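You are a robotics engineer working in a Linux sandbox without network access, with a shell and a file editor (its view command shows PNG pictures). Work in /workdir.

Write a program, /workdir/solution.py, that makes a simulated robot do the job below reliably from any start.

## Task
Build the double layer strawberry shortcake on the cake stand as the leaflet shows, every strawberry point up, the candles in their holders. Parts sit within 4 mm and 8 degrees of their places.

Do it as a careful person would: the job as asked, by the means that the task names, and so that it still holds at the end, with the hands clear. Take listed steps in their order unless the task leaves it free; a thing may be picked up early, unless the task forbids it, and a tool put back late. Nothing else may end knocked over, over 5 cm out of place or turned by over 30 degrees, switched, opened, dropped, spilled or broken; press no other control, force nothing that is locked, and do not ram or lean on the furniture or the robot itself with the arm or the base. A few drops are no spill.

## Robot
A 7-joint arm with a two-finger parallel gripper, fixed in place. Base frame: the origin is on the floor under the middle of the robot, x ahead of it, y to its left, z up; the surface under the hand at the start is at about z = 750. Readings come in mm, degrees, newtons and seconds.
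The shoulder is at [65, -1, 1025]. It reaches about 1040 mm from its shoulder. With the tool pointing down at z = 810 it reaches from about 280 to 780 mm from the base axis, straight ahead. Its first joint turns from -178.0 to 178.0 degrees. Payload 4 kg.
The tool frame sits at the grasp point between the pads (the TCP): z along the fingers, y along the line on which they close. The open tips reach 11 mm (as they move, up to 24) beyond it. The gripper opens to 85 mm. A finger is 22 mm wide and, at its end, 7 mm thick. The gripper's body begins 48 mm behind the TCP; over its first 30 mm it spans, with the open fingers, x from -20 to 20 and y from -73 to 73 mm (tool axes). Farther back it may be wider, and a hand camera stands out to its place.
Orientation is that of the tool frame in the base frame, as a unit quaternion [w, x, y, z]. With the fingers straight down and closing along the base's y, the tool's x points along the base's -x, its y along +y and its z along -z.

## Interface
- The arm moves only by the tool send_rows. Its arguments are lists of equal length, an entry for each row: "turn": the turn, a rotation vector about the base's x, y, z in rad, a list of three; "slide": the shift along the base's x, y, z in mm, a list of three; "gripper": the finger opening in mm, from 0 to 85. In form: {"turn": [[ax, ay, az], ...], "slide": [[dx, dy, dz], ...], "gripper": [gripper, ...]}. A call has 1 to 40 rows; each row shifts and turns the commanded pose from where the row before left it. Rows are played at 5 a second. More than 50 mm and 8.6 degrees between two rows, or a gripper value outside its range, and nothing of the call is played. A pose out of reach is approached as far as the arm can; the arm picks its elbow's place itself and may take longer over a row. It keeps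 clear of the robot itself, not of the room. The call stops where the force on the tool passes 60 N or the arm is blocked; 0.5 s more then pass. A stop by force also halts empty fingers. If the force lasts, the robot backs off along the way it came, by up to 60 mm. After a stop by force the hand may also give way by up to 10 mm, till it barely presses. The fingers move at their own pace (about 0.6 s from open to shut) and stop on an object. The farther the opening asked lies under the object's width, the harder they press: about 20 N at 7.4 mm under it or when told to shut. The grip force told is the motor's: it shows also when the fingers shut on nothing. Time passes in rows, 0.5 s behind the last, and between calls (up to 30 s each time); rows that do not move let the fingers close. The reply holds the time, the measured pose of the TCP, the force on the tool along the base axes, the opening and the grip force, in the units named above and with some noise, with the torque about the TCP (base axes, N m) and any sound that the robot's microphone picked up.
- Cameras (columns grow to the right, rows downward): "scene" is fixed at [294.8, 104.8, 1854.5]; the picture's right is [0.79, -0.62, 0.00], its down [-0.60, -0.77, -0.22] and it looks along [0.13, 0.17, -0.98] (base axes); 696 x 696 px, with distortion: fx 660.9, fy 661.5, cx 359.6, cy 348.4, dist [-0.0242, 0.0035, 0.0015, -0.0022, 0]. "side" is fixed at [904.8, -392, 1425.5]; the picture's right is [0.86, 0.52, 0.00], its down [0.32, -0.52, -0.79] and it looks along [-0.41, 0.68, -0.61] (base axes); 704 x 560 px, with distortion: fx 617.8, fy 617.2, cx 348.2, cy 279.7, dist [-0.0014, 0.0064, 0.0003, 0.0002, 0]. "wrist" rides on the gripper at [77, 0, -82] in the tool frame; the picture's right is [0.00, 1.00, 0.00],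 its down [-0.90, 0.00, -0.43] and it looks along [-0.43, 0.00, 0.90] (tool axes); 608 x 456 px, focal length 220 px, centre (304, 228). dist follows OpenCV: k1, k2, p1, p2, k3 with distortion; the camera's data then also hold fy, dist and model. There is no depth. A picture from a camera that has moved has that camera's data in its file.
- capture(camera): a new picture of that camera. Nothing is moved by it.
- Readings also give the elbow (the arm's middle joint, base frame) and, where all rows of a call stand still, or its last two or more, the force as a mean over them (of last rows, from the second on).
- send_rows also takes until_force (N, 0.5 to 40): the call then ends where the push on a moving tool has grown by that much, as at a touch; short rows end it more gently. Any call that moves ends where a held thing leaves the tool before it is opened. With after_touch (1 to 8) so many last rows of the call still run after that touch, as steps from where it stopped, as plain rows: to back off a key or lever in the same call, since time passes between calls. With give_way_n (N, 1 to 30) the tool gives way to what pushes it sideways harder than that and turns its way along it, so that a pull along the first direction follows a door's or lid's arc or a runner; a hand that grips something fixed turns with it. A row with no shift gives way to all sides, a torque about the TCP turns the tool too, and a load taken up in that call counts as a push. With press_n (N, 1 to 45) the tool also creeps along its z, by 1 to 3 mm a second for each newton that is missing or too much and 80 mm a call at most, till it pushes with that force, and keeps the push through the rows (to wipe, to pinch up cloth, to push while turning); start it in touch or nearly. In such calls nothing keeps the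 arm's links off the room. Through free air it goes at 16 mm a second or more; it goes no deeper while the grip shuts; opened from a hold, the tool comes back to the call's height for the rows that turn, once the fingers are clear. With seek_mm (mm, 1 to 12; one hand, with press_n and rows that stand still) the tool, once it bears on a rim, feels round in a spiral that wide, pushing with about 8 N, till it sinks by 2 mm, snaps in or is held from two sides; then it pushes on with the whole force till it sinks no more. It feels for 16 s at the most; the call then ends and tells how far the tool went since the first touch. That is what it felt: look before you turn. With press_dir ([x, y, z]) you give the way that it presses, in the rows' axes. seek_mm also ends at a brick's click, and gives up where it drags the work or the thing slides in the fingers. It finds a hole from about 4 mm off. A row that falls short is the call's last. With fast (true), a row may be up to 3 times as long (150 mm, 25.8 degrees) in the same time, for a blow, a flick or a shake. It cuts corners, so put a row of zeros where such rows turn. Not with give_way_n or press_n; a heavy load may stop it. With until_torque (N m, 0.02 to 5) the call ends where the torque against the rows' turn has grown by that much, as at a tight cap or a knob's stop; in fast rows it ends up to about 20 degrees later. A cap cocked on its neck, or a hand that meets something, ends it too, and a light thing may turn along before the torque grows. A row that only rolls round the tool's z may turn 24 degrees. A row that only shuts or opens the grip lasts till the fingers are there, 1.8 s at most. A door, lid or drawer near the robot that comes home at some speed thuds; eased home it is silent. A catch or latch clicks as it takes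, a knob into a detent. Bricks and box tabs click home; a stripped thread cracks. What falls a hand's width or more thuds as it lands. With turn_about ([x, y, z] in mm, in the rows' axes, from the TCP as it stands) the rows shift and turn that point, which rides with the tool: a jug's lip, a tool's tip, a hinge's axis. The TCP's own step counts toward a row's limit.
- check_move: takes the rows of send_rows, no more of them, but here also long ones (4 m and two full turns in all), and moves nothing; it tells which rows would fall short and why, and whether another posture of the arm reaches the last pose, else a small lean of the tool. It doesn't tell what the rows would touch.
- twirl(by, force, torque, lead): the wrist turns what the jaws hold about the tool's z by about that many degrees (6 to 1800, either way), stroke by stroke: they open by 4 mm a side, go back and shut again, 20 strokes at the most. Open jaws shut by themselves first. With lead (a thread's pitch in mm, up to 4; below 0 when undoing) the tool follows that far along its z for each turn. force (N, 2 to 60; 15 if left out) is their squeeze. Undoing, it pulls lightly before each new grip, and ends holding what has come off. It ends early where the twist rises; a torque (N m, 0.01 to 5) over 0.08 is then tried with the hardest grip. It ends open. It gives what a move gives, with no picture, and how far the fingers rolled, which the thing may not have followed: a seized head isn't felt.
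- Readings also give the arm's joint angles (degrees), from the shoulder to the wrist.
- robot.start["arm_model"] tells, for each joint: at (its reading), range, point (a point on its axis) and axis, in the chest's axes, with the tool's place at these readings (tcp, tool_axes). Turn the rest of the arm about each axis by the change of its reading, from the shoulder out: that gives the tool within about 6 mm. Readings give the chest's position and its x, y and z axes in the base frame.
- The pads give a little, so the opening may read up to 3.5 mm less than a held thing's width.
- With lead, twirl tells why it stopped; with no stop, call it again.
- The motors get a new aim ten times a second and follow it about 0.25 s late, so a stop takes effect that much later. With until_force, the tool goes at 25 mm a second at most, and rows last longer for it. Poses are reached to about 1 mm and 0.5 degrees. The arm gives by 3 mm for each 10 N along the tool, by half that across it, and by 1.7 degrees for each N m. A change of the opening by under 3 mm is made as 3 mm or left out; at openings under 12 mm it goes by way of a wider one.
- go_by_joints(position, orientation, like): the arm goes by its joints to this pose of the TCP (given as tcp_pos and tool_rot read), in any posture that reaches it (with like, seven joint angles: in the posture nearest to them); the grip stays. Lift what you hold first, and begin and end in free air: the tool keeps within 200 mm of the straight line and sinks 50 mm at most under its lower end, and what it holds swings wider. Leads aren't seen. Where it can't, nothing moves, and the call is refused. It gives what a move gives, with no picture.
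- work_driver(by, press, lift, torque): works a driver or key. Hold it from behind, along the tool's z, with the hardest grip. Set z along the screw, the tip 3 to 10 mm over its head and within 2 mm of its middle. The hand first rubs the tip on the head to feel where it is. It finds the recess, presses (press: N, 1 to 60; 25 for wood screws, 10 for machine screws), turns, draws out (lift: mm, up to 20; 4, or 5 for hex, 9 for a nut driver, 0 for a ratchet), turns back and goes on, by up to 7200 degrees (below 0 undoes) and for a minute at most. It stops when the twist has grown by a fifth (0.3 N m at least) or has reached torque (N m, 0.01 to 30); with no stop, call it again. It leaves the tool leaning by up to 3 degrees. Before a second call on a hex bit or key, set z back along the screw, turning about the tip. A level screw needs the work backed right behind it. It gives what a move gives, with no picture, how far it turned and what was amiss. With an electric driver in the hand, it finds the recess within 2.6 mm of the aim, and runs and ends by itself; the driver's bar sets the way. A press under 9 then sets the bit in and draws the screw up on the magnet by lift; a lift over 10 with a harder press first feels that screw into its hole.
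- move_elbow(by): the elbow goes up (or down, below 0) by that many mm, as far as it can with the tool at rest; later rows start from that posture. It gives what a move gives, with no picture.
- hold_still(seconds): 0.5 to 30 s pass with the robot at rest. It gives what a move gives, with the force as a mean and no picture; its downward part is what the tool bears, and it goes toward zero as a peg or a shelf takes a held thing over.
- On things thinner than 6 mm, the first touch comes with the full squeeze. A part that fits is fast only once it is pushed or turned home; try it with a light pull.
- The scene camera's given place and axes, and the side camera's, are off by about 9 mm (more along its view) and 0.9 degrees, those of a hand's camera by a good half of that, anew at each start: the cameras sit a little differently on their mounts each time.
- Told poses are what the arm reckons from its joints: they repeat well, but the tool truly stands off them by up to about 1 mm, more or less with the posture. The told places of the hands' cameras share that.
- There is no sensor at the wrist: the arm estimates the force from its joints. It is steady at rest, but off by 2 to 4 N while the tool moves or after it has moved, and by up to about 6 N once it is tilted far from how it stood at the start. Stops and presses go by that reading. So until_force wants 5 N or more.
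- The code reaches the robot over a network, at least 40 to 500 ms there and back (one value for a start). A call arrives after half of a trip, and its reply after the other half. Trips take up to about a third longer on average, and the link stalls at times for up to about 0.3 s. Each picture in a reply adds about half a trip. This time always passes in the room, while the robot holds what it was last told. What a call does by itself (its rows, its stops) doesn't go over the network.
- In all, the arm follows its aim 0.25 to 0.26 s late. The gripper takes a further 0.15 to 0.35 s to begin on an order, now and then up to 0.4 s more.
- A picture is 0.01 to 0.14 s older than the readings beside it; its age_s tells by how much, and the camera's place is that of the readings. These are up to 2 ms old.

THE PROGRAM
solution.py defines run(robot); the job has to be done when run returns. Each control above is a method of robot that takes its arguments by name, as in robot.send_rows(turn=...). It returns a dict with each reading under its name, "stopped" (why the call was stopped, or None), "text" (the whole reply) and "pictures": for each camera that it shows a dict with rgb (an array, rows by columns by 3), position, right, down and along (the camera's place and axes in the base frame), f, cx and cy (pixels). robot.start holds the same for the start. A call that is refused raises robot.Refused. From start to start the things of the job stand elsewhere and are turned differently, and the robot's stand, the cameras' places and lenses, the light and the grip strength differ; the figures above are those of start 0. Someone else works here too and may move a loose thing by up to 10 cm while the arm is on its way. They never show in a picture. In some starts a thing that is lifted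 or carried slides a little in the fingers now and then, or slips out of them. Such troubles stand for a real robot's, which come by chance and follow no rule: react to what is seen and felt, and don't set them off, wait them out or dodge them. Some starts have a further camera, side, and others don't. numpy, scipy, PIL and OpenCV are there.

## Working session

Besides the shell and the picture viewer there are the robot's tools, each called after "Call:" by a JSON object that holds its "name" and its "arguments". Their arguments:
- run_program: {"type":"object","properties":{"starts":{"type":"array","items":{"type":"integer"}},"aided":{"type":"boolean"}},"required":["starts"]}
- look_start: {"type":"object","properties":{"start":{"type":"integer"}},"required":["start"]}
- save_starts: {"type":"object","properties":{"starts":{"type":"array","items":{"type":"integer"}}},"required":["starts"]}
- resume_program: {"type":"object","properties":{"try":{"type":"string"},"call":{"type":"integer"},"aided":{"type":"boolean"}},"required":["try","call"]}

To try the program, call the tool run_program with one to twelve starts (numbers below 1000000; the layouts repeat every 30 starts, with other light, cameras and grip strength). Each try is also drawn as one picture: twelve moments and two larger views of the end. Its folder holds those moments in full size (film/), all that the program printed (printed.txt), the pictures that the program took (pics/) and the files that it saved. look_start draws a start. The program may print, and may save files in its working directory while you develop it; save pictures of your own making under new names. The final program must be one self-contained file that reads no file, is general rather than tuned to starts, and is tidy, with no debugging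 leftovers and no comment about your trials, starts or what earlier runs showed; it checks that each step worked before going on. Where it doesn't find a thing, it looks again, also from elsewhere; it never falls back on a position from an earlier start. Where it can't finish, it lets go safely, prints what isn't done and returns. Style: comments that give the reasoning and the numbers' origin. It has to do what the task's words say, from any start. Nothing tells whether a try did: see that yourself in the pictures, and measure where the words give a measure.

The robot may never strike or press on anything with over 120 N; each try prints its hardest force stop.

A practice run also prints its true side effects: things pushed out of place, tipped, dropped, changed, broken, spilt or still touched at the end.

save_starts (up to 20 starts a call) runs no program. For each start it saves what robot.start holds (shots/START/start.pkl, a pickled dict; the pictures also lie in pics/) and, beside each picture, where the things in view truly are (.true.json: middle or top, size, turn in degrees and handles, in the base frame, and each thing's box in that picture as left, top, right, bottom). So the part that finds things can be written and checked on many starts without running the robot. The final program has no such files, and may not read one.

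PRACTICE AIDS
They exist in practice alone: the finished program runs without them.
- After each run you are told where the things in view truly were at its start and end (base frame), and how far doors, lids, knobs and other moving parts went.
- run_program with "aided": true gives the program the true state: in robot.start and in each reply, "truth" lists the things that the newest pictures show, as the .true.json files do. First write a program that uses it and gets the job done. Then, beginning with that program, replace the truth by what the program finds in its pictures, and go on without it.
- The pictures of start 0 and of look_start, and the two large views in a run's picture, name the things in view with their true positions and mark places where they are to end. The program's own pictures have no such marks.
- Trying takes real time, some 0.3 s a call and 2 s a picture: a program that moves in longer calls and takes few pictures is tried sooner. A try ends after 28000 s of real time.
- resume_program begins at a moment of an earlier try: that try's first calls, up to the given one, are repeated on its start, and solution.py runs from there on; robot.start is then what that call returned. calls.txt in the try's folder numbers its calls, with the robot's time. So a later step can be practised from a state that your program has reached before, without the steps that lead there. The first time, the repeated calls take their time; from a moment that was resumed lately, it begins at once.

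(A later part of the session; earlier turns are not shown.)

```bash
cd /workdir; cat src/p6_job.py
```

```text
# ---------------------------------------------------------------------------------------------
# The job
# ---------------------------------------------------------------------------------------------

BERRY_GRIP = 31.     # the TCP above a berry's base: the tips end under its widest part, and just above a ring
NARROW = 34.         # the opening for a fallen berry: that gets in between the cream and the other berries
CANDLE_GRIP = 56.    # the TCP above a candle's foot
HANG = 46.           # so steeply the top layer hangs when its weight is right under the pinched holder


def rolled(layer, holder, radius, angle):
    """A layer that is tipped up by this holder, about a line `radius` behind the middle of its underside."""
    azimuth = yaw_of(layer) + azimuth_of(holder)
    return turned(layer, spin(flat(azimuth - 90), angle), layer.pos - flat(azimuth, radius) - LAYER_THICKNESS * UP)


def misfit(layer, goal):
    """How far the worst of the berries' places is off because the layer is. It counts toward their 4 mm."""
    return max(apart(placed(layer, place), placed(goal, place)) for place in layer.places)


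def plan_nudges(layer, goal):
    """One or two pushes, as (knob, shift of the layer's middle), that bring the layer to the goal.
    A flat thing that is pushed slowly moves along the force, and turns by lever times shift over
    the square of its friction radius."""
    radius = layer.friction_radius
    wanted = np.append((goal.pos - layer.pos)[:2], radius * np.radians(wrap(yaw_of(goal) - yaw_of(layer))))
    plans = []
    for chosen in itertools.chain(itertools.combinations(layer.knobs, 1), itertools.combinations(layer.knobs, 2)):
        effect = np.hstack([[[1, 0], [0, 1], np.cross(UP, layer.rot @ knob)[:2] / radius] for knob in chosen])
        pushes = np.linalg.lstsq(effect, wanted, rcond=None)[0]
        # What is left over, plus the errors that the pushes bring in: 0.5 mm each and a tenth of their length.
        error = np.linalg.norm(effect @ pushes - wanted) + .5 * len(chosen) + .1 * np.linalg.norm(pushes)
        plans.append((error, [(knob, at(push, 0)) for knob, push in zip(chosen, pushes.reshape(-1, 2))]))
    return min(plans, key=lambda plan: plan[0])[1]


def berry_grasps(berry, azimuth, leans=(0,), asides=(0,)):
    """Tool poses that take a berry 14 mm above its base, so far aside of the pads' middle; those near this azimuth first."""
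    rots = [pointing(azimuth + turn + back, lean) for turn in sorted(range(-90, 90, 15), key=abs) for back in (0, 180) for lean in leans]
    return [Pose(placed(berry, 14 * UP) + rot @ (aside, 0, 14 - BERRY_GRIP), rot) for aside in asides for rot in rots]


def righting_lean(in_hand):
    """The lean of the tool at which a held thing is upright."""
    return np.degrees(np.arctan2(in_hand.rot[0, 2], -in_hand.rot[2, 2]))


def holding(in_hand, foot, rot):
    """The tool pose with these axes that puts a held thing's foot at `foot`."""
    return Pose(foot - rot @ in_hand.pos, rot)


class Job(Bench):

    # ----- the layers -----

    def goal_of(self, layer, z):
        """The leaflet shows the cake square to the row in which the kit is laid out. Of the turns
        that look like that, the layer gets the smallest."""
        return standing(at(self.stand.pos, z), yaw_of(layer) + wrap(self.heading - yaw_of(layer), layer.period))

    def nudge(self, layer, knob, push):
        """Pushes a peak or a holder with the inside of one open finger; a pinch would squash the layer out of true."""
        hand = self.hand
        spot, along = placed(layer, knob), push / np.linalg.norm(push)
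        astride = Pose(spot + (TIP + layer.knob_height) * UP, pointing(facing(azimuth_of(push) + 90, spot)))
        self.travel(shifted(astride, 30 * UP), layer.knob_width + 12)
        hand.move(astride, 60.)
        turn = np.degrees(np.cross(spot - layer.pos, push)[2] / layer.friction_radius ** 2)
        layer.note(standing(layer.pos + push, yaw_of(layer) + turn))
        # Finger, arm and cream give by 2.4 mm together before the layer starts to slide.
        touch = shifted(astride, ((hand.width - layer.knob_width) / 2 + 2.4) * along)
        hand.follow(line(astride, touch, 15.) + line(touch, shifted(touch, placed(layer, knob) - spot), 8.))
        hand.move(shifted(hand.pose, -3 * along), 30.)
        hand.rise(25)

    def centre(self, layer, z):
        """Nudges a layer that lies at this height, on the stand or on the cake, into its place."""
        for slack in (1.2, 1.2, 1.4, 1.6, 1.8, 2., 2.4, 2.8, 3.2, 3.6):
            view = self.find_layer(layer, z)
            layer.deform(strain_of(view, layer))   # anew each time, as the sponge slowly recovers
            layer.note(fit([view], layer.shape, layer.pose, (0, 1, 5), (3, 2))[0])
            goal = self.goal_of(layer, z)
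            if misfit(layer, goal) < slack:
                # The berries are aimed halfway between their places on the layer and those over the stand.
                layer.aim(between(layer, goal, .5))
                return
            for knob, push in plan_nudges(layer, goal):
                self.nudge(layer, knob, push)
        raise Trouble('a layer could not be centred')

    def draw_bottom(self, z):
        """The layer is too wide for the fingers and too soft to be held out by its edge. So one cream
        peak is pinched and raised just over the stand's rim, and the layer is drawn along by it."""
        hand, layer, goal = self.hand, self.bottom, self.goal_of(self.bottom, z)
        lead = azimuth_of(goal.pos - layer.pos) - (yaw_of(layer) + yaw_of(goal)) / 2
        peak = min(PEAKS, key=lambda peak: abs(wrap(azimuth_of(peak) - lead)))
        azimuth = facing(yaw_of(layer) + azimuth_of(peak), placed(layer, peak))
        grasp = Pose(peak + (TIP + 2.3) * UP, pointing(azimuth - yaw_of(layer)))   # in the layer's frame
        self.approach(layer, shifted(chain(layer, grasp), 50 * UP), 40.)
        start, end = chain(layer, grasp), chain(goal, grasp)
        layer.touched = True
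        hand.move(start, 60.)
        # The peak gives slowly, so the fingers first just touch it. The second opening gives 6 to 9 N, which
        # holds it; at 3 to 6 N a strong gripper hunts, and its jerks bruise the cream (measured from 16 to 35 N).
        for opening in (25.5, 19):
            hand.grip(opening, 8)
        if hand.squeeze > 4:   # grippers differ, from 2 to 6 N for each mm
            self.give = np.clip((hand.width - hand.opening) / hand.squeeze, .17, .5)
        hand.carry()
        raised, length = max(start.pos[2], end.pos[2]) + 8, apart(start.pos, end.pos)
        way = line(start, Pose(at(start.pos, raised), start.rot), 20.)
        # Drawn faster than about 25 mm/s (5 mm a row), the layer takes the loose tin along. For the last 100 mm
        # the stand bears it; then it is let down and drawn briskly, as the peak slowly creeps out of the pinch.
        for rest in (*np.arange(length, 100, -4.4), *np.linspace(min(length, 100), 0, 10)):
            pose = between(end, start, rest / length)
            way.append(Pose(at(pose.pos, np.interp(rest, (60, 100), (end.pos[2] + 1, raised))), pose.rot))
        with contextlib.suppress(Dropped):
            hand.follow(way)
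        left = chain(hand.pose, inverse(grasp))
        layer.note(standing(at(left.pos, layer.pos[2]), yaw_of(left)))
        hand.release(40)
        hand.rise(45)

    def place_bottom(self):
        layer = self.bottom
        in_dish, on_tin = (self.board + height + LAYER_THICKNESS for height in (DISH_HEIGHT, TIN_HEIGHT))
        for _ in range(4):
            self.draw_bottom(in_dish)
            self.find_stand()
            # Within 25 mm of the middle it has come off the rim.
            self.find_layer(layer, in_dish if apart(layer.pos, self.stand.pos) < 25 else on_tin)
            if apart(layer.pos, self.stand.pos) < 25:
                self.centre(layer, in_dish)
                return
        raise Trouble('the bottom layer could not be drawn onto the stand')

    def pinch_holder(self, holder, firmer):
        """The holders are all that the top layer can be taken by. A pinch of about 6 N carries its 4.7 N
        and does not yet dent it; under that, a holder measures 12.6 mm. Returns the tool's pose in the layer's frame."""
        hand, layer = self.hand, self.top
        # The fingers close along the radius. When the layer hangs, the inner pad then bears a part of its
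        # weight; were it all left to friction, the holder would creep out.
        azimuth = facing(yaw_of(layer) + azimuth_of(holder) + 90, placed(layer, holder)) - yaw_of(layer)
        for lean in range(8, 25):   # as little as keeps the far layer in reach; the tips' lower corners just clear it
            rot = pointing(azimuth, lean)
            grasp = Pose(holder + (1.6 + 11 * np.sin(np.radians(lean))) * UP - TIP * rot[:, 2], rot)
            if in_reach(shifted(chain(layer, grasp), 25 * UP)):
                break
        view = self.approach(layer, shifted(chain(layer, grasp), 25 * UP), 26.)
        layer.note(fit_near(view, layer))
        layer.touched = True
        hand.move(chain(layer, grasp), 50.)
        hand.settle(chain(layer, grasp))
        for less in (0, .35, .7, 1.05):
            hand.grip(12.6 - 5.8 * self.give - firmer - less, 1)
            hand.wait(.5)   # the first squeeze is twice as hard, till the sponge has given way
            if hand.squeeze > 5.4:
                hand.carry()
                return grasp
            hand.release(26)
            hand.wait(1.5)
        raise Trouble('the top layer could not be gripped')

    def carry_top(self, z, firmer):
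        """One holder cannot hold the layer level. So it is rolled up over the edge of its tin till it
        hangs, carried that way, and rolled down again from the two farthest peaks, all in one move."""
        hand, layer = self.hand, self.top
        holder = max(HOLDERS, key=lambda holder: apart(placed(layer, holder), np.zeros(2)))
        grasp = self.pinch_holder(holder, firmer)
        goal = self.goal_of(layer, z)
        outward = flat(yaw_of(layer) + azimuth_of(holder))
        edge = TIN_RADIUS + (layer.pos - layer.tin) @ outward if layer.pos[2] > layer.tin[2] + 20 else LAYER_RADIUS
        way = []
        for phase in np.linspace(0, 24, int(max(apart(layer.pos, goal.pos) / 7.5, 39)))[1:]:   # keeps rows under 45 mm
            # The parts overlap, but it rises only when it nearly hangs. It passes 30 mm over its place.
            across, angle = ease(phase, 7, 15), HANG * (ease(phase, 0, 6) - ease(phase, 16, 24))
            height = layer.pos[2] + 1 + (z + 30 - layer.pos[2]) * ease(phase, 4, 10) - 26 * ease(phase, 13, 17) - 4.5 * ease(phase, 16, 24)
            level = between(layer, goal, across)
            way.append(chain(rolled(Pose(at(level.pos, height), level.rot), holder, edge + (83 - edge) * across, angle), grasp))
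        with contextlib.suppress(Dropped):
            hand.follow(way)
        left = chain(hand.pose, inverse(grasp))
        layer.note(standing(at(left.pos, z if apart(left.pos, goal.pos) < 150 else layer.pos[2]), yaw_of(left)))
        hand.release(26)
        hand.wait(1.5)
        hand.move(backed(hand.pose, 30), 60.)

    def place_top(self):
        layer = self.top
        on_cake = self.bottom.pos[2] + PEAK_HEIGHT + LAYER_THICKNESS
        for attempt in range(4):
            self.carry_top(on_cake, .2 * attempt)
            if layer.pos[2] == on_cake:
                self.fixed['berry'] = []   # the lower ones are out of view now
                self.centre(layer, on_cake)
                return
            # It slipped out early, and lies on its tin again or on the board.
            self.find_layer(layer, layer.tin[2] + LAYER_THICKNESS, self.board + LAYER_THICKNESS)
        raise Trouble('the top layer could not be carried onto the cake')

    # ----- taking up berries and candles -----

    def clearest(self, poses, opening, approach, margin=1.5):
        """The first of the tool poses at which the hand is clear of everything, there and `approach` mm
        back along the fingers; else the nearest to that. None if even that is far from clear."""
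        poses = [pose for pose in poses if in_reach(pose) and in_reach(backed(pose, approach))]
        rooms = []
        for pose in poses:
            rooms.append(self.headroom([pose, backed(pose, approach)], hand_points(opening), margin).min())
            if rooms[-1] > .5:
                return pose
        return poses[np.argmax(rooms)] if rooms and max(rooms) > -3 else None

    def shows_held(self, view, in_hand):
        """A berry is gripped too lightly for the force to tell whether it is still there. But 0.7 to 0.9
        of its outline are red while it is, and under 0.1 once it stands 45 mm lower."""
        return red_mask(view)[covered(view, BERRY, [chain(self.hand.pose, in_hand)])].mean() > .45

    def take_berry(self, berry, grasp):
        """Returns the berry's pose in the tool frame. The fingers stop about 0.6 mm short of their order,
        so its very width gives about 1 N, ten times its weight. Told 1 mm less at once, they now and
        then jerk and dent it; so the order falls in small steps, each from a wider opening."""
        hand = self.hand
        width = np.ptp(placed(berry, BERRY[0].cloud) @ grasp.rot[:, 1])
        # One that does not stand free on the board has little room round it. It may also lean, and is then wider than it seems.
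        awkward = berry.pos[2] > self.board + 2 or apart(grasp.pos, berry.pos) > 2
        if not hand.move(grasp, 90., **{'until_force': 6} if awkward else {}):
            hand.move(backed(grasp, 60))
            raise Dropped('a finger met something beside the berry')
        hand.settle(grasp)
        wider = (-1., -.4) if awkward else ()
        for less in (*wider, .1, .3, .5, .8, 1.1, 1.5, 1.9, 2.3, 2.8):
            hand.grip(width - less, 1)
            if hand.mean_squeeze(2) > .55:
                in_hand = chain(inverse(hand.pose), berry)
                hand.carry(placed(in_hand, BERRY[0].cloud), lambda: self.shows_held(self.look(), in_hand))
                return in_hand
            hand.grip(width + 6, 1)
        hand.move(backed(grasp, 60))
        raise Dropped('there was no berry between the fingers')

    def take_candle(self, candle, grasp):
        """Returns the candle's pose in the tool frame. Wax takes the full grip."""
        hand = self.hand
        hand.move(grasp, 70.)
        hand.settle(grasp)
        hand.grip(0, 5)
        if not hand.holds():
            hand.release(26)
            hand.move(backed(grasp, 60))
            raise Dropped('there was no candle between the fingers')
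        in_hand = chain(inverse(hand.pose), candle)
        hand.carry(placed(in_hand, CANDLE[0].cloud))
        return in_hand

    def put_on_tin(self, shape, in_hand):
        """Sets the held thing down on the free tin: upright if it is a berry and leaning the hand can
< truncated lines 260-279 >
..., or None; and the shift that it needs before it can be lifted, or None."""
        # With the camera on the side of the point, leaning the hand outward turns the point up.
        azimuth, leans = azimuth_of(berry.rot[:, 2]), (-20, 0, 25) if tilt_of(berry) > 60 else (0, 25, -20)
        if berry.pos[2] > self.board + DISH_HEIGHT:
            # Between the cream and the other berries there is just room for the pads; brushing them does no harm.
            poses = berry_grasps(berry, azimuth, leans, (0, 3, -3, 6, -6))
            return next(filter(None, (self.clearest(poses, NARROW, 25., margin) for margin in (1.5, .5, -.7))), None), None
        grasp = self.clearest(berry_grasps(berry, azimuth, leans), NARROW, 25.)
        if grasp is not None:
            return grasp, None
        # It has rolled against the stand, a tin or a layer. The very edge of the pads, 11 mm from their middle, draws it out.
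        middle = placed(berry, 14 * UP)
        beside, _ = min(self.floors(), key=lambda floor: abs(apart(floor[0], middle) - floor[1]))
        away = azimuth_of(middle - beside)
        rots = [rot for lean in (0, 20, 40) for rot in (pointing(away + 180, lean), pointing(away, -lean))]
        poses = [backed(Pose(middle + flat(away, aside), rot), BERRY_GRIP - 14) for aside in np.arange(3, 10.1, .5) for rot in rots]
        return self.clearest(poses, NARROW, 25.), flat(away, 30)

    def recover_berry(self):
        """Finds a berry that fell or was moved and makes it the next to be taken, standing it up if need be."""
        hand = self.hand
        for _ in range(6):
            berry = self.find_stray(BERRIES)
            if berry is None:
                return
            foot = placed(berry, 13 * UP) - 13 * UP
            if tilt_of(berry) < 12 and self.clearest(berry_grasps(standing(foot), azimuth_of(foot)), 40., 25.) is not None:
                self.loose['berry'].insert(0, foot)
                return
            grasp, way_out = self.stray_grasp(berry)
            if grasp is None:
                if way_out is not None and self.loose['berry']:
                    return   # on the board it can wait; there is more room once the top layer has left its tin
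                raise Trouble('a fallen berry lies where the fingers have no room')
            try:
                self.travel(backed(grasp, 50), NARROW)
                hand.move(backed(grasp, 30))
                in_hand = self.take_berry(berry, grasp)
                if way_out is None:
                    hand.move(backed(grasp, 25), 60.)
                    self.put_on_tin(BERRY, in_hand)
                    continue
                hand.move(shifted(grasp, way_out), 30.)
                hand.release(40)
                hand.move(backed(hand.pose, 45), 60.)
            except Trouble:
                if hand.confirm:   # only empty fingers can try again
                    raise
            self.look_down(berry.pos, 150.)

    def pick_berry(self, twist):
        """Takes the next standing berry. Returns its pose in the tool frame."""
        loose = self.loose['berry']
        if not loose:
            self.recover_berry()
        if not loose:
            raise Trouble('no loose berry was found')
        berry = standing(loose.pop(0))
        grasp = self.clearest(berry_grasps(berry, azimuth_of(berry.pos) + twist), 40., 25.)
        if grasp is None:
            raise Dropped('the berry cannot be taken from above')
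        self.travel(shifted(grasp, 60 * UP), 40.)
        seen, share = fit([self.look()], BERRY, berry, (0, 1))
        if share < .55 or apart(seen.pos, berry.pos) > 4:
            raise Dropped('the berry is no longer where it was')
        in_hand = self.take_berry(seen, shifted(grasp, seen.pos - berry.pos))
        self.hand.rise(25)
        return in_hand

    def place_berry(self, layer, place):
        """Returns where the berry then stands."""
        hand = self.hand
        goal = placed(layer, place)
        # Between peaks and next to holders, the fingers have room on the line through the cake's middle.
        rot = pointing(facing(azimuth_of(goal - layer.pos) + 90, goal))
        in_hand = self.pick_berry(twist_of(Pose(goal, rot)))
        view = self.approach(layer, holding(in_hand, goal + 40 * UP, rot))
        if not self.shows_held(view, in_hand):
            hand.forget()
            raise Dropped('the berry is not in the fingers')
        # A ring leaves about 1.2 mm of play. It is measured in one picture with the berry, so that errors cancel.
        goal, expected = placed(fit_near(view, layer, place), place), chain(hand.pose, in_hand)
        berry, _ = fit([view], BERRY, expected, (0, 1), (10, 5, 2))
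        if apart(berry.pos, expected.pos) > 1.3:   # it may have slid down, and then its size in the picture tells how far
            berry = min(berry, fit([view], BERRY, berry, (0, 1, 2), (4, 2, 2))[0], key=lambda pose: pose.pos[2])
        down = shifted(hand.pose, goal - berry.pos)
        hand.move(shifted(down, 9 * UP), 50.)
        hand.settle(shifted(down, 9 * UP))
        hand.move(shifted(down, .5 * UP), 30.)
        hand.release(37)
        hand.rise(45)
        berry, share = fit([self.look()], BERRY, standing(goal), (0, 1))
        if share < .55:
            raise Dropped('the berry does not stand in its place')
        return berry.pos

    def fill(self, layer, place):
        """A berry that stands 2 mm off is taken up and set down again; with the layer's own error
        that keeps it well within 4 mm. The slack grows with each try."""
        slack = 2.
        for _ in range(10):
            try:
                foot = self.place_berry(layer, place)
            except Dropped:
                self.recover_berry()
                continue
            if apart(foot, placed(layer, place)) < slack:
                self.fixed['berry'].append(foot)
                return
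            self.loose['berry'].insert(0, foot)
            slack = min(slack + .4, 3.)
        raise Trouble('a berry could not be placed')

    def check_berries(self, layer):
        """Looks at all places at once. Returns those that hold no standing berry."""
        view = self.approach(layer, camera_at(layer.pos + 230 * UP, azimuth_of(layer.pos), 8.), 85.)
        self.fixed['berry'], empty = [], []
        for place in layer.places:
            berry, share = fit([view], BERRY, standing(placed(layer, place)), (0, 1), (4, 2))
            if share > .55 and apart(berry.pos, placed(layer, place)) < 3:
                self.fixed['berry'].append(berry.pos)
            else:
                empty.append(place)
        return empty

    def lay_berries(self, layer, empty):
        for _ in range(4):
            for place in empty:
                self.fill(layer, place)
            empty = self.check_berries(layer)
            if not empty:
                return
            for _ in empty:
                self.recover_berry()
        raise Trouble('not all berries stayed in their places')

    # ----- the candles -----

    def pick_lying_candle(self, candle):
        """Takes it across, as deep as there is room, with the camera on the side of the wick where the
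        last joint allows. Returns its pose in the tool frame."""
        azimuth = azimuth_of(candle.rot[:, 2])
        rots = [pointing(azimuth + back, lean) for back in (0, 180) for lean in (0, -20, 20)]
        grasp = self.clearest([Pose(placed(candle, station * UP) - (TIP - depth) * rot[:, 2], rot) for rot in rots
                               for station in (52, 58, 46, 40) for depth in (8, 5, 3)], 18., 25.)
        if grasp is None:
            raise Trouble('a fallen candle lies where the fingers have no room')
        self.travel(backed(grasp, 50), 18.)
        self.hand.move(backed(grasp, 30))
        in_hand = self.take_candle(candle, grasp)
        self.hand.move(backed(grasp, 25), 60.)
        return in_hand

    def pick_candle(self, lost):
        """Takes the next candle; one that was lost goes first. Returns its pose in the tool frame."""
        loose = self.loose['candle']
        for _ in range(4 * (lost or not loose)):
            candle = self.find_stray(CANDLES)
            if candle is None:
                break
            if min(tilt_of(candle), 180 - tilt_of(candle)) < 15:   # it is back in a socket, or in a holder
                middle = placed(candle, 34 * UP)
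                on_cake = apart(middle, self.top.pos) < LAYER_RADIUS
                loose.insert(0, at(middle, self.top.pos[2] + HOLDER_HEIGHT - SOCKET_DEPTH if on_cake else self.board + CANDLE_FOOT))
                break
            in_hand = self.pick_lying_candle(candle)
            if -25 < righting_lean(in_hand) < 115:
                return in_hand
            self.put_on_tin(CANDLE, in_hand)
        if not loose:
            raise Trouble('no loose candle was found')
        candle = standing(loose.pop(0))
        # Turned as it will be over the cake, the hand errs alike at both ends of the way.
        # Other turns and leans are for a candle that stands close to the cake.
        rots = [pointing(azimuth_of(self.top.pos) + turn, lean) for lean in (0, 20, 35) for turn in sorted(range(-120, 121, 30), key=abs)]
        grasp = self.clearest([Pose(candle.pos + CANDLE_GRIP * UP, rot) for rot in rots], 22., 25.)
        if grasp is None:
            raise Trouble('a candle stands where the fingers have no room')
        self.travel(shifted(grasp, 55 * UP), 22.)
        seen, share = fit([self.look()], CANDLE_TOP, candle, (0, 1), (10, 4, 2))
        if share < .55:
            raise Dropped('the candle is no longer where it was')
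        in_hand = self.take_candle(seen, shifted(grasp, seen.pos - candle.pos))
        self.hand.rise(30, 50.)
        return in_hand

    def feel_candle(self, in_hand):
        """A picture cannot tell a candle that slid down from one that swung. Touching the tin with its
        foot gives the height, and then the picture gives the rest. Returns its pose in the tool frame."""
        hand, tin = self.hand, self.bottom.tin
        rot = pointing(azimuth_of(tin), righting_lean(in_hand))
        self.travel(holding(in_hand, tin + 15 * UP, rot))
        if hand.move(holding(in_hand, tin - 12 * UP, rot), 8., until_force=6):
            raise Trouble('the held candle did not touch the tin')
        candle = chain(hand.pose, in_hand)
        in_hand = chain(inverse(hand.pose), Pose(at(candle.pos, tin[2]), candle.rot))
        hand.rise(20)
        view = self.look()
        candle, _ = fit([view], CANDLE_END, chain(hand.pose, in_hand), (0, 1), (14, 6, 2))
        candle, _ = fit([view], CANDLE, candle, (0, 1, 3, 4), (14, 6, 2))
        return chain(inverse(hand.pose), candle)

    def insert_candle(self, in_hand, holder):
        hand = self.hand
        seat = holder + (HOLDER_HEIGHT - SOCKET_DEPTH) * UP
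        for slack in (1.8, 2.3, 2.8, 3.5):   # the candle's tapered foot finds the hole from about 2 mm off
            rots = [pointing(azimuth_of(self.top.pos) + turn, righting_lean(in_hand)) for turn in (0, 25, -25, 50, -50)]
            home = self.clearest([holding(in_hand, placed(self.top, seat), rot) for rot in rots], 18., 0.)
            if home is None:
                raise Trouble('there is no room for the hand at a holder')
            view = self.approach(self.top, shifted(home, 28 * UP))
            expected = chain(hand.pose, in_hand)
            candle, share = fit([view], CANDLE_END, expected, (0, 1), (12, 5, 2))
            # Seen against the holder, the foot seems 1 mm nearer to the camera than it is (measured).
            seen = candle.pos - flat(azimuth_of(view.camera.pos - candle.pos))
            if share > .45 and apart(seen, expected.pos) < slack:
                # Candle and holders are measured in one picture, so that the arm's and the camera's errors cancel.
                foot = placed(fit_near(view, self.top), seat)
                home = shifted(hand.pose, foot - seen)
                hand.move(shifted(home, (SOCKET_DEPTH + 3) * UP), 50.)
                hand.settle(shifted(home, (SOCKET_DEPTH + 3) * UP))
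                hand.move(home, 12., until_force=7)
                if hand.pose.pos[2] < home.pos[2] + 2:
                    hand.release(18)
                    hand.move(backed(hand.pose, 55), 80.)
                    return foot
                hand.rise(20)
            in_hand = self.feel_candle(in_hand)
        raise Trouble('a candle would not go into its holder')

    def seated(self, view, foot):
        candle, share = fit([view], CANDLE_TOP, standing(foot), (0, 1), (4, 2))
        return share > .5 and apart(candle.pos, foot) < 2.5

    def place_candle(self, holder):
        for attempt in range(6):
            try:
                foot = self.insert_candle(self.pick_candle(lost=attempt > 0), holder)
            except Dropped:
                continue
            if self.seated(self.look(), foot):
                self.fixed['candle'].append(foot)
                return
        raise Trouble('a candle could not be placed')

    def place_candles(self):
        # The farthest holder first: then the hand and its camera have the others to themselves.
        for holder in sorted(self.top.knobs, key=lambda holder: -apart(placed(self.top, holder), np.zeros(2))):
            self.place_candle(holder)

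    def check_cake(self):
        """Whatever the last steps may have knocked is put right."""
        self.lay_berries(self.top, [])
        view = self.look_down(self.top.pos + 70 * self.behind, 230., 0.)
        if not all(self.seated(view, foot) for foot in self.fixed['candle']):
            raise Trouble('a candle does not stand in its holder')

    # ----- all of it -----

    def let_go(self):
        """Sets down what is still held where it is, and takes the hand away."""
        hand = self.hand
        hand.forget()
        if hand.holds():
            hand.move(Pose(at(hand.pose.pos, self.board + TIP), hand.pose.rot), 15., until_force=5)
            hand.release(min(hand.width + 12, 85))
        self.withdraw()


def run(robot):
    job = Job(robot)
    steps = [('finding the parts', job.survey),
             ('the bottom layer', job.place_bottom),
             ('the eight lower berries', lambda: job.lay_berries(job.bottom, job.bottom.places)),
             ('the top layer', job.place_top),
             ('the six upper berries', lambda: job.lay_berries(job.top, job.top.places)),
             ('the candles', job.place_candles),
             ('the last check', job.check_cake)]
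    for k, (_, step) in enumerate(steps):
        try:
            step()
        except (Trouble, robot.Refused) as trouble:
            print(f'Stopped, as {trouble}. Not done:', ', '.join(name for name, _ in steps[k:]))
            break
    else:
        print('The cake is built.')
    try:
        job.let_go()
    except (Trouble, robot.Refused) as trouble:
        print(f'The hand could not be taken away, as {trouble}.')
```

```bash
cd /workdir; sed -n 255,285p src/p6_job.py; cat dev/wrap.py; cat dev/g18.py; cat dev/g17.py; cat dev/sub.py; cat dev/emb.py
```

```text
        hand.carry(placed(in_hand, CANDLE[0].cloud))
        return in_hand

    def put_on_tin(self, shape, in_hand):
        """Sets the held thing down on the free tin: upright if it is a berry and leaning the hand can
        right it, else lying so that it can be taken the right way round. The tin's height leaves
        room for a hand that leans by 80 degrees, and a berry rights itself from 20."""
        hand, tin = self.hand, self.bottom.tin
        lean = righting_lean(in_hand)
        if shape is BERRY and -45 < lean < 150:   # a hand that leans backward is only in reach if it is turned aside
            rot = pointing(azimuth_of(tin) + 110 * (lean < 0), np.clip(lean, -25, 80))
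        else:
            rot = pointing(azimuth_of(tin) + 90)
        pose = Pose(tin + 150 * UP - rot @ hand.load.mean(axis=0), rot)
        pose = shifted(pose, (1 - self.headroom([pose], np.vstack([hand_points(hand.width), hand.load]), 0.)[0]) * UP)
        self.travel(shifted(pose, 25 * UP))
        hand.move(pose, 30.)
        hand.release(hand.width + 12)
        hand.move(backed(pose, 45), 60.)
        self.look_down(tin)

    # ----- the berries -----

    def stray_grasp(self, berry):
        """A grasp for a berry that lies any way, or None; and the shift that it needs before it can be lifted, or None."""
        # With the camera on the side of the point, leaning the hand outward turns the point up.
        azimuth, leans = azimuth_of(berry.rot[:, 2]), (-20, 0, 25) if tilt_of(berry) > 60 else (0, 25, -20)
        if berry.pos[2] > self.board + DISH_HEIGHT:
            # Between the cream and the other berries there is just room for the pads; brushing them does no harm.
            poses = berry_grasps(berry, azimuth, leans, (0, 3, -3, 6, -6))
            return next(filter(None, (self.clearest(poses, NARROW, 25., margin) for margin in (1.5, .5, -.7))), None), None


# ---- development wrapper ----
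import pickle, sys, traceback
np.set_printoptions(precision=1,suppress=True,linewidth=200)
def LOG(*a): open('log.txt','a').write(' '.join(str(x) for x in a)+'\n')
def caller():
    f=sys._getframe(2)
    while f and (f.f_code.co_name in ('look','look_down','approach','follow','move','travel','rise','settle','grip','release','wait','mean_squeeze','w','<listcomp>','swing','lookouts','<lambda>','<genexpr>','wrapped') ): f=f.f_back
    return f.f_code.co_name
class Proxy:
    def __init__(s,robot): s.r=robot; s.start=robot.start; s.Refused=robot.Refused; s.n=0; s.state=robot.start; s.truth=robot.start.get('truth',[]); s.calls=0
    def capture(s,camera):
        r=s.r.capture(camera=camera); s.n+=1; s.calls+=1; pic=dict(r['pictures'][camera]); pic['rgb']=None; tag=caller(); s.truth=r.get('truth',[])
        pickle.dump(dict(pic=pic,truth=s.truth,mount=JOB.mount,board=JOB.board,state={k:v for k,v in s.state.items() if k not in('pictures','truth','arm_model')},png=cv2.imencode('.png',r['pictures'][camera]['rgb'])[1]),open(f'{s.n:03d}_{tag}.pkl','wb'))
        LOG(f"#{s.n} c{s.calls} t{s.state['time']:.0f} {tag}",s.state['tcp_pos'],f"w{s.state['width']}/{s.state['grip_force']}",'F',s.state['force'])
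        return r
    def __getattr__(s,n):
        def call(**k):
            s.calls+=1; r=getattr(s.r,n)(**k)
            if 'tcp_pos' in r: s.state=r
            if r.get('stopped'): LOG('  STOP',caller(),r['stopped'][:60],r['tcp_pos'],r['width'],r['grip_force'])
            elif n=='hold_still' or n=='send_rows' and not np.any(k['slide']): LOG('  grip',caller(),round(k.get('gripper',[-1])[0],1),f"-> {r['width']}/{r['grip_force']}",'Fz',r['force'][2])
            return r
        return call
_fit=fit; DEPTH=[0]
def fit(views,shape,pose,free,*a,**k):
    p,s=_fit(views,shape,pose,free,*a,**k); who=sys._getframe(1).f_code.co_name
    name={id(v):n for n,v in globals().items() if n in('STAND','BOTTOM','TOP','BERRY','CANDLE','CANDLE_END','CANDLE_TOP')}.get(id(shape),'BOTTOM' if len(shape)==9 else 'TOP')
    if who=='fit_layer': who='find_layer' if sys._getframe(3).f_code.co_name!='approach' else 'approach'
    if who not in ('calibrate','fit_layer') and not who.startswith('<'):
        key={'STAND':'stand','BOTTOM':'bottom','TOP':'top','BERRY':'straw'}.get(name,'?'); c=p.pos+p.rot[:,2]*{'STAND':15,'BOTTOM':-3.5,'TOP':-12,'BERRY':15}.get(name,0)
        T=[t for t in PROXY.truth if key in t['name']]; o=''
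        if T:
            t=min(T,key=lambda t:np.linalg.norm(c-t['centre'])); o=f"| vs truth {c-t['centre']} tilt {t['tilt']}"+(f" yaw {t['yaw']}" if key in('top','bottom') else '')
        LOG(f'    fit {who} {name}',p.pos,'moved',p.pos-pose.pos,f'yaw {yaw_of(p):.1f} tilt {tilt_of(p):.1f} share {s:.2f}',o)
    return p,s
_fl=fit_layer
def fit_layer(*a):
    r=_fl(*a); LOG(f'    lead {r[1]:.1f} off {apart(r[0].pos,a[1].pos):.1f}'); return r
_so=strain_of
def strain_of(*a):
    r=_so(*a); LOG(f'    strain {type(a[1]).__name__} {100*(3-np.trace(r)):.1f}'); return r
_init=Job.__init__
BOTTOM,TOP=BottomLayer.shape,TopLayer.shape
def init(self,robot):
    global JOB; JOB=self; _init(self,robot)
Job.__init__=init
def traced(name):
    f=getattr(Job,name)
    def wrapped(self,*a,**k):
        if name in SAVE: pickle.dump({k:(tuple(v) if isinstance(v,Pose) else [v.pos,v.rot,v.tin,v.touched,v.places,v.knobs,[p.cloud for p in v.shape]] if isinstance(v,Layer) else v) for k,v in vars(self).items() if k not in('robot','hand')}|{'opening':self.hand.opening},open(f'state_{PROXY.calls:03d}_{name}.pk','wb'))
        LOG('>',name,f"c{PROXY.calls} t{PROXY.state['time']:.0f}",*((a[0].rot@a[1],a[2]) if name=='nudge' else ()))
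        try: r=f(self,*a,**k)
        except Trouble as e: LOG('  RAISE',name,repr(e)); raise
        if name=='nudge': r=a[0]
        if name in('nudge','inspect','feel_candle') and r is not None: LOG('  =',name,r.pos,f'yaw {yaw_of(r):.1f} axis',r.rot[:,2]*100,[(t['centre'],t['yaw'],t['tilt']) for t in PROXY.truth if np.linalg.norm(t['centre']-r.pos)<25])
        if name=='place_berry': LOG('  = error',round(apart(r,placed(*a)),2))
        if name=='survey': LOG('  mount',self.mount,'board',round(self.board,1),'strength',0,len(self.loose['berry']),np.array(self.loose['candle']).tolist())
        return r
    setattr(Job,name,wrapped)
SAVE=('place_bottom','place_top','place_candle','fill')
for n in SAVE+('survey','place_berry','recover_berry','nudge','inspect','put_on_tin','feel_candle','pick_lying_candle','insert_candle','check_berries','pinch_holder','check_cake'):
    if hasattr(Job,n): traced(n)
def restore(job,path):
    d=pickle.load(open(path,'rb')); job.hand.opening=d.pop('opening')
    for k,v in d.items():
        if k in('top','bottom'): L=getattr(job,k); L.pos,L.rot,L.tin,L.touched=v[:4]; len(v)>4 and vars(L).update(places=v[4],knobs=v[5],shape=[Part(c,p.contrast) for c,p in zip(v[6],L.shape)])
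        else: setattr(job,k,Pose(*v) if isinstance(v,tuple) else v)
_run=run
def run(robot):
    global PROXY; PROXY=Proxy(robot)
    try: (globals().get('experiment') or _run)(PROXY)
    except Exception: LOG(traceback.format_exc()); raise

def experiment(robot):
    rng=np.random.default_rng(int(robot.start['pictures']['wrist']['rgb'].astype(np.int64).sum())+SALT)
    due={'place_berry':{int(rng.integers(1,9)),int(rng.integers(10,16))} if BERRY_DROPS else set(),'insert_candle':{int(rng.integers(1,4))}}; count={'place_berry':0,'insert_candle':0}
    class R:
        def __init__(s,r): s.r=r
        def __getattr__(s,n): return getattr(s.r,n)
        def send_rows(s,**k):
            names=[]; f=sys._getframe()
            while f: names.append(f.f_code.co_name); f=f.f_back
            who=[n for n in due if n in names]
            way=np.cumsum(np.linalg.norm(k['slide'],axis=1))
            if who and 'approach' in names and way[-1]>100:
                who=who[0]; count[who]+=1
                if count[who] in due[who]:
                    i=min(int(np.searchsorted(way,rng.uniform(0,way[-1]))),len(way)-4); g=list(k['gripper'])
                    g[i:i+3]=[max(g[0]+6,16)]*3; k['gripper']=g
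                    LOG('FAKE slip',who,count[who],'at',JOB.hand.pose.pos+np.sum(k['slide'][:i+1],axis=0),'stand',JOB.stand.pos)
            return s.r.send_rows(**k)
    robot.r=R(robot.r); _run(robot)
SALT=0; BERRY_DROPS=True

def experiment(robot):
    job=resumed(robot); job.loose['berry'].pop(0); job.hand.opening=27.3
    job.recover_berry(); job.fill(job.bottom,job.bottom.places[7]); print(job.check_berries(job.bottom), len(job.loose['berry'])); job.let_go()
def sub(path,a,b):
    path='/workdir/src/'+{'1':'p1_geometry','2':'p2_kit','3':'p3_vision','4':'p4_hand','5':'p5_bench','6':'p6_job'}[path]+'.py' if len(path)==1 else path
    s=open(path).read(); assert s.count(a)==1,(path,a,s.count(a)); open(path,'w').write(s.replace(a,b))
import sys,base64
# emb.py STATE NAME : writes dev/exp.py = embedded state + dev/NAME.py
open('dev/exp.py','w').write(f"\nimport base64\ndef resumed(robot):\n    open('in.pk','wb').write(base64.b64decode({base64.b64encode(open(sys.argv[1],'rb').read())!r}))\n    job=Job(robot); restore(job,'in.pk'); return job\n"+open(f'dev/{sys.argv[2]}.py').read())
```

```bash
cd /workdir; cat src/p3_vision.py; ls runs | tail -30; ls runs/081_start212
```

```text
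class View:
    """A picture and its camera. `mount` corrects the told camera pose, in the camera's axes."""

    def __init__(self, picture, mount=np.zeros(6)):
        axes = np.column_stack([picture['right'], picture['down'], picture['along']])
        self.told = Pose(np.array(picture['position'], float), Rotation.from_matrix(axes).as_matrix())
        self.camera = varied(self.told, mount)
        self.focal = np.array([picture['f'], picture.get('fy', picture['f'])])
        # The told centre counts from the corner of the first pixel, arrays from its middle.
        self.centre = np.array([picture['cx'], picture['cy']]) - .5
        self.rgb = cv2.GaussianBlur(picture['rgb'].astype(np.float32), (0, 0), .7)
        # Ratios of colours are differences of logarithms; the offset calms the grain in the dark.
        self.log = np.log(self.rgb + 10)

    def project(self, points, camera=None):
        camera = self.camera if camera is None else camera
        local = (points - camera.pos) @ camera.rot
        return local[..., :2] / np.maximum(local[..., 2:], 1.) * self.focal + self.centre

    def ray(self, pixel):
        return self.camera.rot @ np.append((pixel - self.centre) / self.focal, 1.)

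    def on_level(self, pixel, z):
        ray = self.ray(pixel)
        return self.camera.pos + ray * (z - self.camera.pos[2]) / ray[2]

    def shows(self, pixels, margin=2):
        size = np.array(self.rgb.shape[1::-1])
        return np.all((pixels >= margin) & (pixels < size - 1 - margin), axis=-1)


def sample(image, pixels):
    """The image's values at an array (rows, columns, 2) of pixels."""
    return cv2.remap(image, pixels.astype(np.float32), None, cv2.INTER_LINEAR, borderMode=cv2.BORDER_REPLICATE)


def outline(view, part, pose):
    """Evenly spread points on a part's outline, in the body's frame, and their outward normals in the picture."""
    pixels = view.project(placed(pose, part.cloud))
    corner = cv2.convexHull(pixels.astype(np.float32), returnPoints=False).ravel()
    corner = np.append(corner, corner[0])
    sides = np.diff(pixels[corner], axis=0)
    length = np.linalg.norm(sides, axis=1) + 1e-9
    ends = np.cumsum(length)
    along = np.linspace(0, ends[-1], int(np.clip(ends[-1] / 2.5, 20, 160)), endpoint=False)
    k = np.searchsorted(ends, along)
    rest = ((ends[k] - along) / length[k])[:, None]
    points = part.cloud[corner[k]] * rest + part.cloud[corner[k + 1]] * (1 - rest)
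    return points, sides[k, ::-1] * [1, -1] / length[k, None]


Edges = namedtuple('Edges', 'view points normals pixels weights')


def find_edges(view, shape, pose, reach):
    """For each point of the outline, the strongest step of colour within `reach` pixels across it."""
    offsets = np.arange(-reach - 1, reach + 1.01, .5)
    middles = offsets[1:-1]
    found = []
    for part in shape:
        points, normals = outline(view, part, pose)
        pixels = view.project(placed(pose, points))
        profile = sample(view.rgb, pixels[:, None] + normals[:, None] * offsets[:, None])
        step = profile[:, :-2] - profile[:, 2:]
        step = np.linalg.norm(step, axis=2) if part.contrast is None else np.maximum(step @ part.contrast, 1e-6)
        best = middles[np.argmax(step * np.exp(-.5 * (middles / reach) ** 2), axis=1)]
        step = step * (abs(middles - best[:, None]) <= 1.5)
        height = step.max(axis=1)
        crest = np.maximum(step - .5 * height[:, None], 0) + 1e-9
        # Faint steps count less; 3 grey levels a pixel is about the cameras' grain.
        weights = np.minimum(height / max(np.median(height), 3.), 1.) * view.shows(pixels)
        found.append((points, normals, pixels + normals * (crest @ middles / crest.sum(axis=1))[:, None], weights))
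    return Edges(view, *map(np.concatenate, zip(*found)))


def edge_gaps(edges, pose, camera=None):
    """How many pixels each found edge lies inside the body's outline."""
    return ((edges.view.project(placed(pose, edges.points), camera) - edges.pixels) * edges.normals).sum(axis=1)


def fit(views, shape, pose, free, reaches=(6, 3, 2)):
    """Moves a shape's outline onto the edges in the pictures. `free` lists the entries of `varied`
    that may change. Returns the pose and the share of the outline that then lies on an edge."""
    basis = np.eye(6)[list(free)]
    for reach in reaches:
        found = [find_edges(view, shape, pose, reach) for view in views]
        weights = np.concatenate([edges.weights for edges in found])

        def gaps(x):
            return np.concatenate([edge_gaps(edges, varied(pose, x @ basis)) for edges in found])

        # The faint pull toward no change keeps a freedom that the pictures do not show at rest.
        x = least_squares(lambda x: np.append(weights * gaps(x), .02 * x), np.zeros(len(basis)),
                          loss='cauchy', f_scale=reach / 4, max_nfev=15).x
        share = np.mean(weights * (abs(gaps(x)) < 1))
        pose = varied(pose, x @ basis)
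    return pose, share


def blobs(mask, least):
    """The pixels of each patch of the mask that has at least so many."""
    labels, _ = ndimage.label(ndimage.binary_fill_holes(mask))
    found = []
    for k, box in enumerate(ndimage.find_objects(labels)):
        rows, columns = np.nonzero(labels[box] == k + 1)
        if len(rows) >= least:
            found.append(np.column_stack([columns + box[1].start, rows + box[0].start]))
    return found


def find_discs(view, mix, z, radius, around, span, hidden=.25):
    """Level discs whose `mix` of log colours is higher than that of their surroundings, the clearest
    first, as (contrast, centre). The contrast must hold all the way round but for the `hidden`
    share, which the corners of the leaflet and the links of the arm do not manage."""
    cell = 4
    steps = np.arange(-span - radius, span + radius, cell)
    grid = np.dstack([*np.meshgrid(steps + around[0], steps + around[1]), np.full((len(steps),) * 2, z)])
    pixels = view.project(grid)
    plan = ndimage.gaussian_filter(sample(view.log @ np.float32(mix), pixels), 1.)

    def beside(angle, distance):
        return np.roll(plan, -np.round(flat(angle, distance / cell)[1::-1]).astype(int), axis=(0, 1))

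    falls = [beside(a, radius - 12) - beside(a, radius + 12) for a in range(0, 360, 15)]
    score = np.quantile(falls, hidden, axis=0) + .1 * np.mean(falls, axis=0)
    score *= view.shows(pixels) & (np.linalg.norm(grid[..., :2] - around[:2], axis=2) < span)
    peaks = (score == ndimage.maximum_filter(score, int(2 * radius / cell))) & (score > .1)
    return sorted(zip(score[peaks], grid[peaks]), key=lambda disc: -disc[0])


def fit_layer(view, layer, z, span=21):
    """Fits a layer that lies level at this height, within `span` of where it was and turned any way.
    Returns its pose, and by how many standard deviations that beats the other poses tried."""
    slopes = np.dstack([cv2.Sobel(view.log, -1, *order) for order in ((1, 0), (0, 1))])
    edginess = ndimage.gaussian_filter(np.sqrt(np.linalg.norm(slopes, axis=2)), 1.)
    edginess -= ndimage.gaussian_filter(edginess, 5.)
    if isinstance(layer, BottomLayer):   # its berries would pass for peaks
        edginess[ndimage.binary_dilation(red_mask(view), iterations=4)] = 0
    steps = np.arange(-span, span + 1, 3.)
    shifts = np.array([[x, y, 0] for x in steps for y in steps])
    poses = [standing(at(layer.pos, z), yaw_of(layer) + turn) for turn in np.arange(-layer.period / 2, layer.period / 2, 2.5)]
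    outlines = [placed(pose, np.concatenate([outline(view, part, pose)[0] for part in layer.shape])) for pose in poses]
    scores = np.array([sample(edginess, view.project(points + shifts[:, None])).mean(axis=1) for points in outlines])
    turn, shift = np.unravel_index(scores.argmax(), scores.shape)
    pose, _ = fit([view], layer.shape, shifted(poses[turn], shifts[shift]), (0, 1, 5), (4, 3, 2, 2))
    return pose, (scores.max() - scores.mean()) / scores.std()


def fit_near(view, layer, spot=np.zeros(3)):
    """A layer's pose for close work at a spot of it, by the parts there alone: a ring, or the holders round its middle."""
    parts = [part for part in layer.shape if apart(part.cloud.mean(axis=0), spot) < 28]
    return fit([view], parts, layer.pose, (0, 1), (4, 2))[0] if parts else layer.pose


def strain_of(view, layer):
    """A pinch can leave the whole sponge a few percent narrower, which takes its marks out of their
    circle. Returns that as a matrix. Up to 0.7 % is what a layer that was never touched seems to have."""
    spots = np.array([spot[:2] for spot, _ in layer.marks])
    seen = np.array([placed(chain(inverse(layer), fit([view], parts, layer.pose, (0, 1))[0]), spot)[:2] for spot, parts in layer.marks])
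    _, (wide, narrow), axes = np.linalg.svd(np.linalg.lstsq(spots, seen, rcond=None)[0])
    across = at(axes[1], 0)
    return np.eye(3) - max(1 - narrow / wide - .007, 0) * np.outer(across, across)


def pinkness(view):
    """log(R B / G G): about 0 for wood, cream and steel, 0.5 to 0.9 for the candles, over 1 for the
    berries and under -0.6 for the holders. The median takes out the camera's colour cast."""
    pink = view.log @ np.float32([1, -2, 1])
    return pink - np.median(pink)


def red_mask(view):
    """Berries are the only things both pinker than a candle and twice as red as blue."""
    red = (pinkness(view) > .6) & (view.log[..., 0] - view.log[..., 2] > .75)
    return ndimage.binary_opening(ndimage.binary_fill_holes(red), iterations=2)


def pink_mask(view):
    pink = (pinkness(view) > .35) & (view.log[..., 0] - view.log[..., 2] < .9) & (view.rgb[..., 0] > 60)
    return pink & ~ndimage.binary_dilation(red_mask(view), iterations=4)


def covered(view, shape, poses):
    """The pixels of things at these poses."""
    mask = np.zeros(view.rgb.shape[:2], np.uint8)
    for pose in poses:
        pixels = view.project(placed(pose, shape[0].cloud))
        if view.shows(pixels).any():
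            cv2.fillConvexPoly(mask, cv2.convexHull(np.clip(pixels, -2000, 2000).round().astype(np.int32)), 1)
    return mask > 0


def crossing(views, patches):
    """The point that is nearest to the rays through the middles of the patches."""
    rays = [view.ray(patch.mean(axis=0)) for view, patch in zip(views, patches)]
    across = [np.eye(3) - np.outer(ray, ray) / (ray @ ray) for ray in rays]
    return np.linalg.solve(sum(across), sum(a @ view.camera.pos for a, view in zip(across, views)))


def fit_stray_berry(views, patches):
    """Tries the berry standing, lying in eight directions and upside down, and keeps the best fit.
    Its outline is nearly round from any side, so a close call goes to standing, as most do."""
    middle = crossing(views, patches)
    axes = [UP, -UP] + [flat(azimuth) for azimuth in range(0, 360, 45)]
    return max((fit(views, BERRY, pointed(middle - 13 * axis, axis), range(5), (5, 3, 2, 2)) for axis in axes),
               key=lambda fitted: fitted[1] + .07 * (tilt_of(fitted[0]) < 12))


def fit_stray_candle(views, patches):
    """The candle lies in the plane through each camera and the long axis of its patch. Its ends are
    shaped alike, so the wick has to tell which is the top."""
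    planes = []
    for view, patch in zip(views, patches):
        middle = patch.mean(axis=0)
        _, spread, axes = np.linalg.svd(patch - middle, full_matrices=False)
        planes.append(np.cross(view.ray(middle), view.ray(middle + axes[0] * (spread[0] - spread[1]))))
    axis = np.linalg.svd(planes)[2][-1]
    middle = crossing(views, patches)
    # Where an end is hidden, the middle of the patch is not that of the candle.
    pose, share = max((fit(views, CANDLE, pointed(middle - half * axis, axis), range(5)) for half in (34, 24, 44)),
                      key=lambda fitted: fitted[1])

    def wick(candle):   # how much the line 2 to 6 mm beyond the top differs from both its sides
        total = 0.
        for view in views:
            pixels = view.project(placed(candle, np.outer(np.linspace(70.5, 74.5, 9), UP)))
            along = pixels[-1] - pixels[0]
            across = 2.5 * along[::-1] * [1, -1] / (np.linalg.norm(along) + 1e-9)
            left, line, right = sample(view.log, np.array([pixels - across, pixels, pixels + across])).mean(axis=2)
            total += np.sqrt(np.maximum((line - left) * (line - right), 0)).mean()
        return total

    return max(pose, pointed(placed(pose, 68.5 * UP), -pose.rot[:, 2]), key=wick), share


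# `area` is the least that counts as such a thing in a picture, in square mm: a third of a berry,
# and a fifth of a candle. `radius` is the height of its middle when it lies.
Kind = namedtuple('Kind', 'name shape mask area radius fit')
BERRIES = Kind('berry', BERRY, red_mask, 210., 13., fit_stray_berry)
CANDLES = Kind('candle', CANDLE, pink_mask, 100., 4., fit_stray_candle)


def find_rims(view, board, around, span=150, hidden=.25):
    """Roughly where the picture shows the stand, by its blue rim: a list of one place or none."""
    discs = find_discs(view, (-1, 0, 1), board + RIM_HEIGHT, STAND_RADIUS, around, span, hidden)
    # The rim's contrast with the board is about 0.6.
    return [at(centre, board) for contrast, centre in discs[:1] if contrast > .3]


def calibrate(views, stand):
    """Finds how the hand camera sits on its mount, from berries that stand on the board and were seen
    from many sides, and from the stand's wide rim, which tells distances best. Returns that and the
    berries' places, or None."""
    board = stand.pos[2]
    shapes, spots, sightings = [], [], []
    for view in views:
        targets = [(BERRY, at(view.on_level(patch.mean(axis=0), board + 13), board), (4, 2), .7)
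                   for patch in blobs(red_mask(view), 50) if view.shows(patch, 4).all()]
        targets += [(STAND, spot, (10, 4, 2), .8) for spot in find_rims(view, board, stand.pos)]
        for shape, spot, reaches, least in targets:
            pose, share = fit([view], shape, standing(spot), (0, 1, 2), reaches)
            if share > least and abs(pose.pos[2] - board) < 40:
                # The berries stand 7 cm apart, and the uncorrected camera errs by less than 3 cm.
                if all(apart(spot, other) > 30 for other in spots):
                    shapes.append(shape)
                    spots.append(spot)
                k = np.argmin([apart(spot, other) for other in spots])
                sightings.append((k, find_edges(view, shape, pose, 2)))
    if len(sightings) < 2 * len(spots) or len(spots) < 6:
        return None

    def gaps(x):
        return np.concatenate([edges.weights * edge_gaps(edges, standing(at(x[6 + 2 * k:], board)),
                                                         varied(edges.view.told, x[:6])) for k, edges in sightings])

    x = np.append(np.zeros(6), np.array(spots)[:, :2])
    for loss in ('soft_l1', 'cauchy'):   # the second one lets go of a thing that was moved meanwhile
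        x = least_squares(gaps, x, loss=loss, f_scale=.5, x_scale='jac', max_nfev=40).x
    if np.median(abs(gaps(x))) > .5:
        return None
    return x[:6], [at(spot, board) for shape, spot in zip(shapes, x[6:].reshape(-1, 2)) if shape is BERRY]


077_start43
078_start125
078_start30
078_start40
078_start43
078_start45
078_start91
079_start125
079_start183
079_start186
079_start189
079_start191
079_start193
079_start196
079_start198
079_start199
079_start30
079_start40
079_start43
080_start196
081_start211
081_start212
081_start213
081_start214
081_start215
081_start216
081_start217
081_start218
081_start219
081_start222
001_overview.pkl
002_feel_height.pkl
003_calibrate_camera.pkl
004_calibrate_camera.pkl
005_calibrate_camera.pkl
006_calibrate_camera.pkl
007_calibrate_camera.pkl
008_calibrate_camera.pkl
009_find_layer.pkl
010_find_stand.pkl
011_find_layer.pkl
012_draw_bottom.pkl
013_find_stand.pkl
014_find_layer.pkl
015_find_layer.pkl
016_find_layer.pkl
017_pick_berry.pkl
018_place_berry.pkl
019_place_berry.pkl
020_pick_berry.pkl
021_place_berry.pkl
022_place_berry.pkl
023_pick_berry.pkl
024_place_berry.pkl
025_place_berry.pkl
026_pick_berry.pkl
027_place_berry.pkl
028_place_berry.pkl
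029_pick_berry.pkl
030_place_berry.pkl
031_place_berry.pkl
032_pick_berry.pkl
033_place_berry.pkl
034_place_berry.pkl
035_pick_berry.pkl
036_place_berry.pkl
037_place_berry.pkl
038_pick_berry.pkl
039_place_berry.pkl
040_find_stray.pkl
041_inspect.pkl
042_inspect.pkl
043_inspect.pkl
044_inspect.pkl
045_inspect.pkl
046_inspect.pkl
047_recover_berry.pkl
048_find_stray.pkl
049_inspect.pkl
050_inspect.pkl
051_inspect.pkl
052_put_on_tin.pkl
053_recover_berry.pkl
054_find_stray.pkl
055_find_stray.pkl
056_inspect.pkl
057_inspect.pkl
058_inspect.pkl
059_put_on_tin.pkl
060_find_stray.pkl
061_inspect.pkl
062_inspect.pkl
063_inspect.pkl
064_pick_berry.pkl
065_place_berry.pkl
066_find_layer.pkl
067_place_berry.pkl
068_find_stray.pkl
069_inspect.pkl
070_inspect.pkl
071_inspect.pkl
072_recover_berry.pkl
073_recover_berry.pkl
074_find_stray.pkl
075_inspect.pkl
076_inspect.pkl
077_inspect.pkl
078_put_on_tin.pkl
079_find_stray.pkl
080_inspect.pkl
081_inspect.pkl
082_inspect.pkl
083_pick_berry.pkl
084_place_berry.pkl
085_place_berry.pkl
086_check_berries.pkl
087_pinch_holder.pkl
088_find_layer.pkl
089_find_layer.pkl
090_pick_berry.pkl
091_place_berry.pkl
092_place_berry.pkl
093_pick_berry.pkl
094_place_berry.pkl
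095_place_berry.pkl
096_pick_berry.pkl
097_place_berry.pkl
098_place_berry.pkl
099_pick_berry.pkl
100_place_berry.pkl
101_place_berry.pkl
102_pick_berry.pkl
103_place_berry.pkl
104_place_berry.pkl
105_place_berry.pkl
106_pick_berry.pkl
107_place_berry.pkl
108_place_berry.pkl
109_check_berries.pkl
110_pick_candle.pkl
111_insert_candle.pkl
112_place_candle.pkl
113_pick_candle.pkl
114_insert_candle.pkl
115_place_candle.pkl
116_pick_candle.pkl
117_find_stray.pkl
118_find_stray.pkl
119_inspect.pkl
120_inspect.pkl
121_inspect.pkl
122_inspect.pkl
123_inspect.pkl
124_inspect.pkl
125_find_stray.pkl
126_find_stray.pkl
127_find_stray.pkl
128_inspect.pkl
129_inspect.pkl
130_inspect.pkl
131_inspect.pkl
132_inspect.pkl
133_inspect.pkl
134_find_stray.pkl
135_inspect.pkl
136_inspect.pkl
137_inspect.pkl
138_inspect.pkl
139_inspect.pkl
140_inspect.pkl
141_find_stray.pkl
142_inspect.pkl
143_inspect.pkl
144_inspect.pkl
145_pick_candle.pkl
146_insert_candle.pkl
147_place_candle.pkl
148_check_berries.pkl
149_check_cake.pkl
calls.txt
film
film.png
log.txt
pics
printed.txt
solution.py
state_027_place_bottom.pk
state_049_fill.pk
state_074_fill.pk
state_093_fill.pk
state_112_fill.pk
state_131_fill.pk
state_150_fill.pk
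state_169_fill.pk
state_191_fill.pk
state_416_place_top.pk
state_437_fill.pk
state_456_fill.pk
state_475_fill.pk
state_500_fill.pk
state_527_fill.pk
state_547_fill.pk
state_565_place_candle.pk
state_582_place_candle.pk
state_595_place_candle.pk
```

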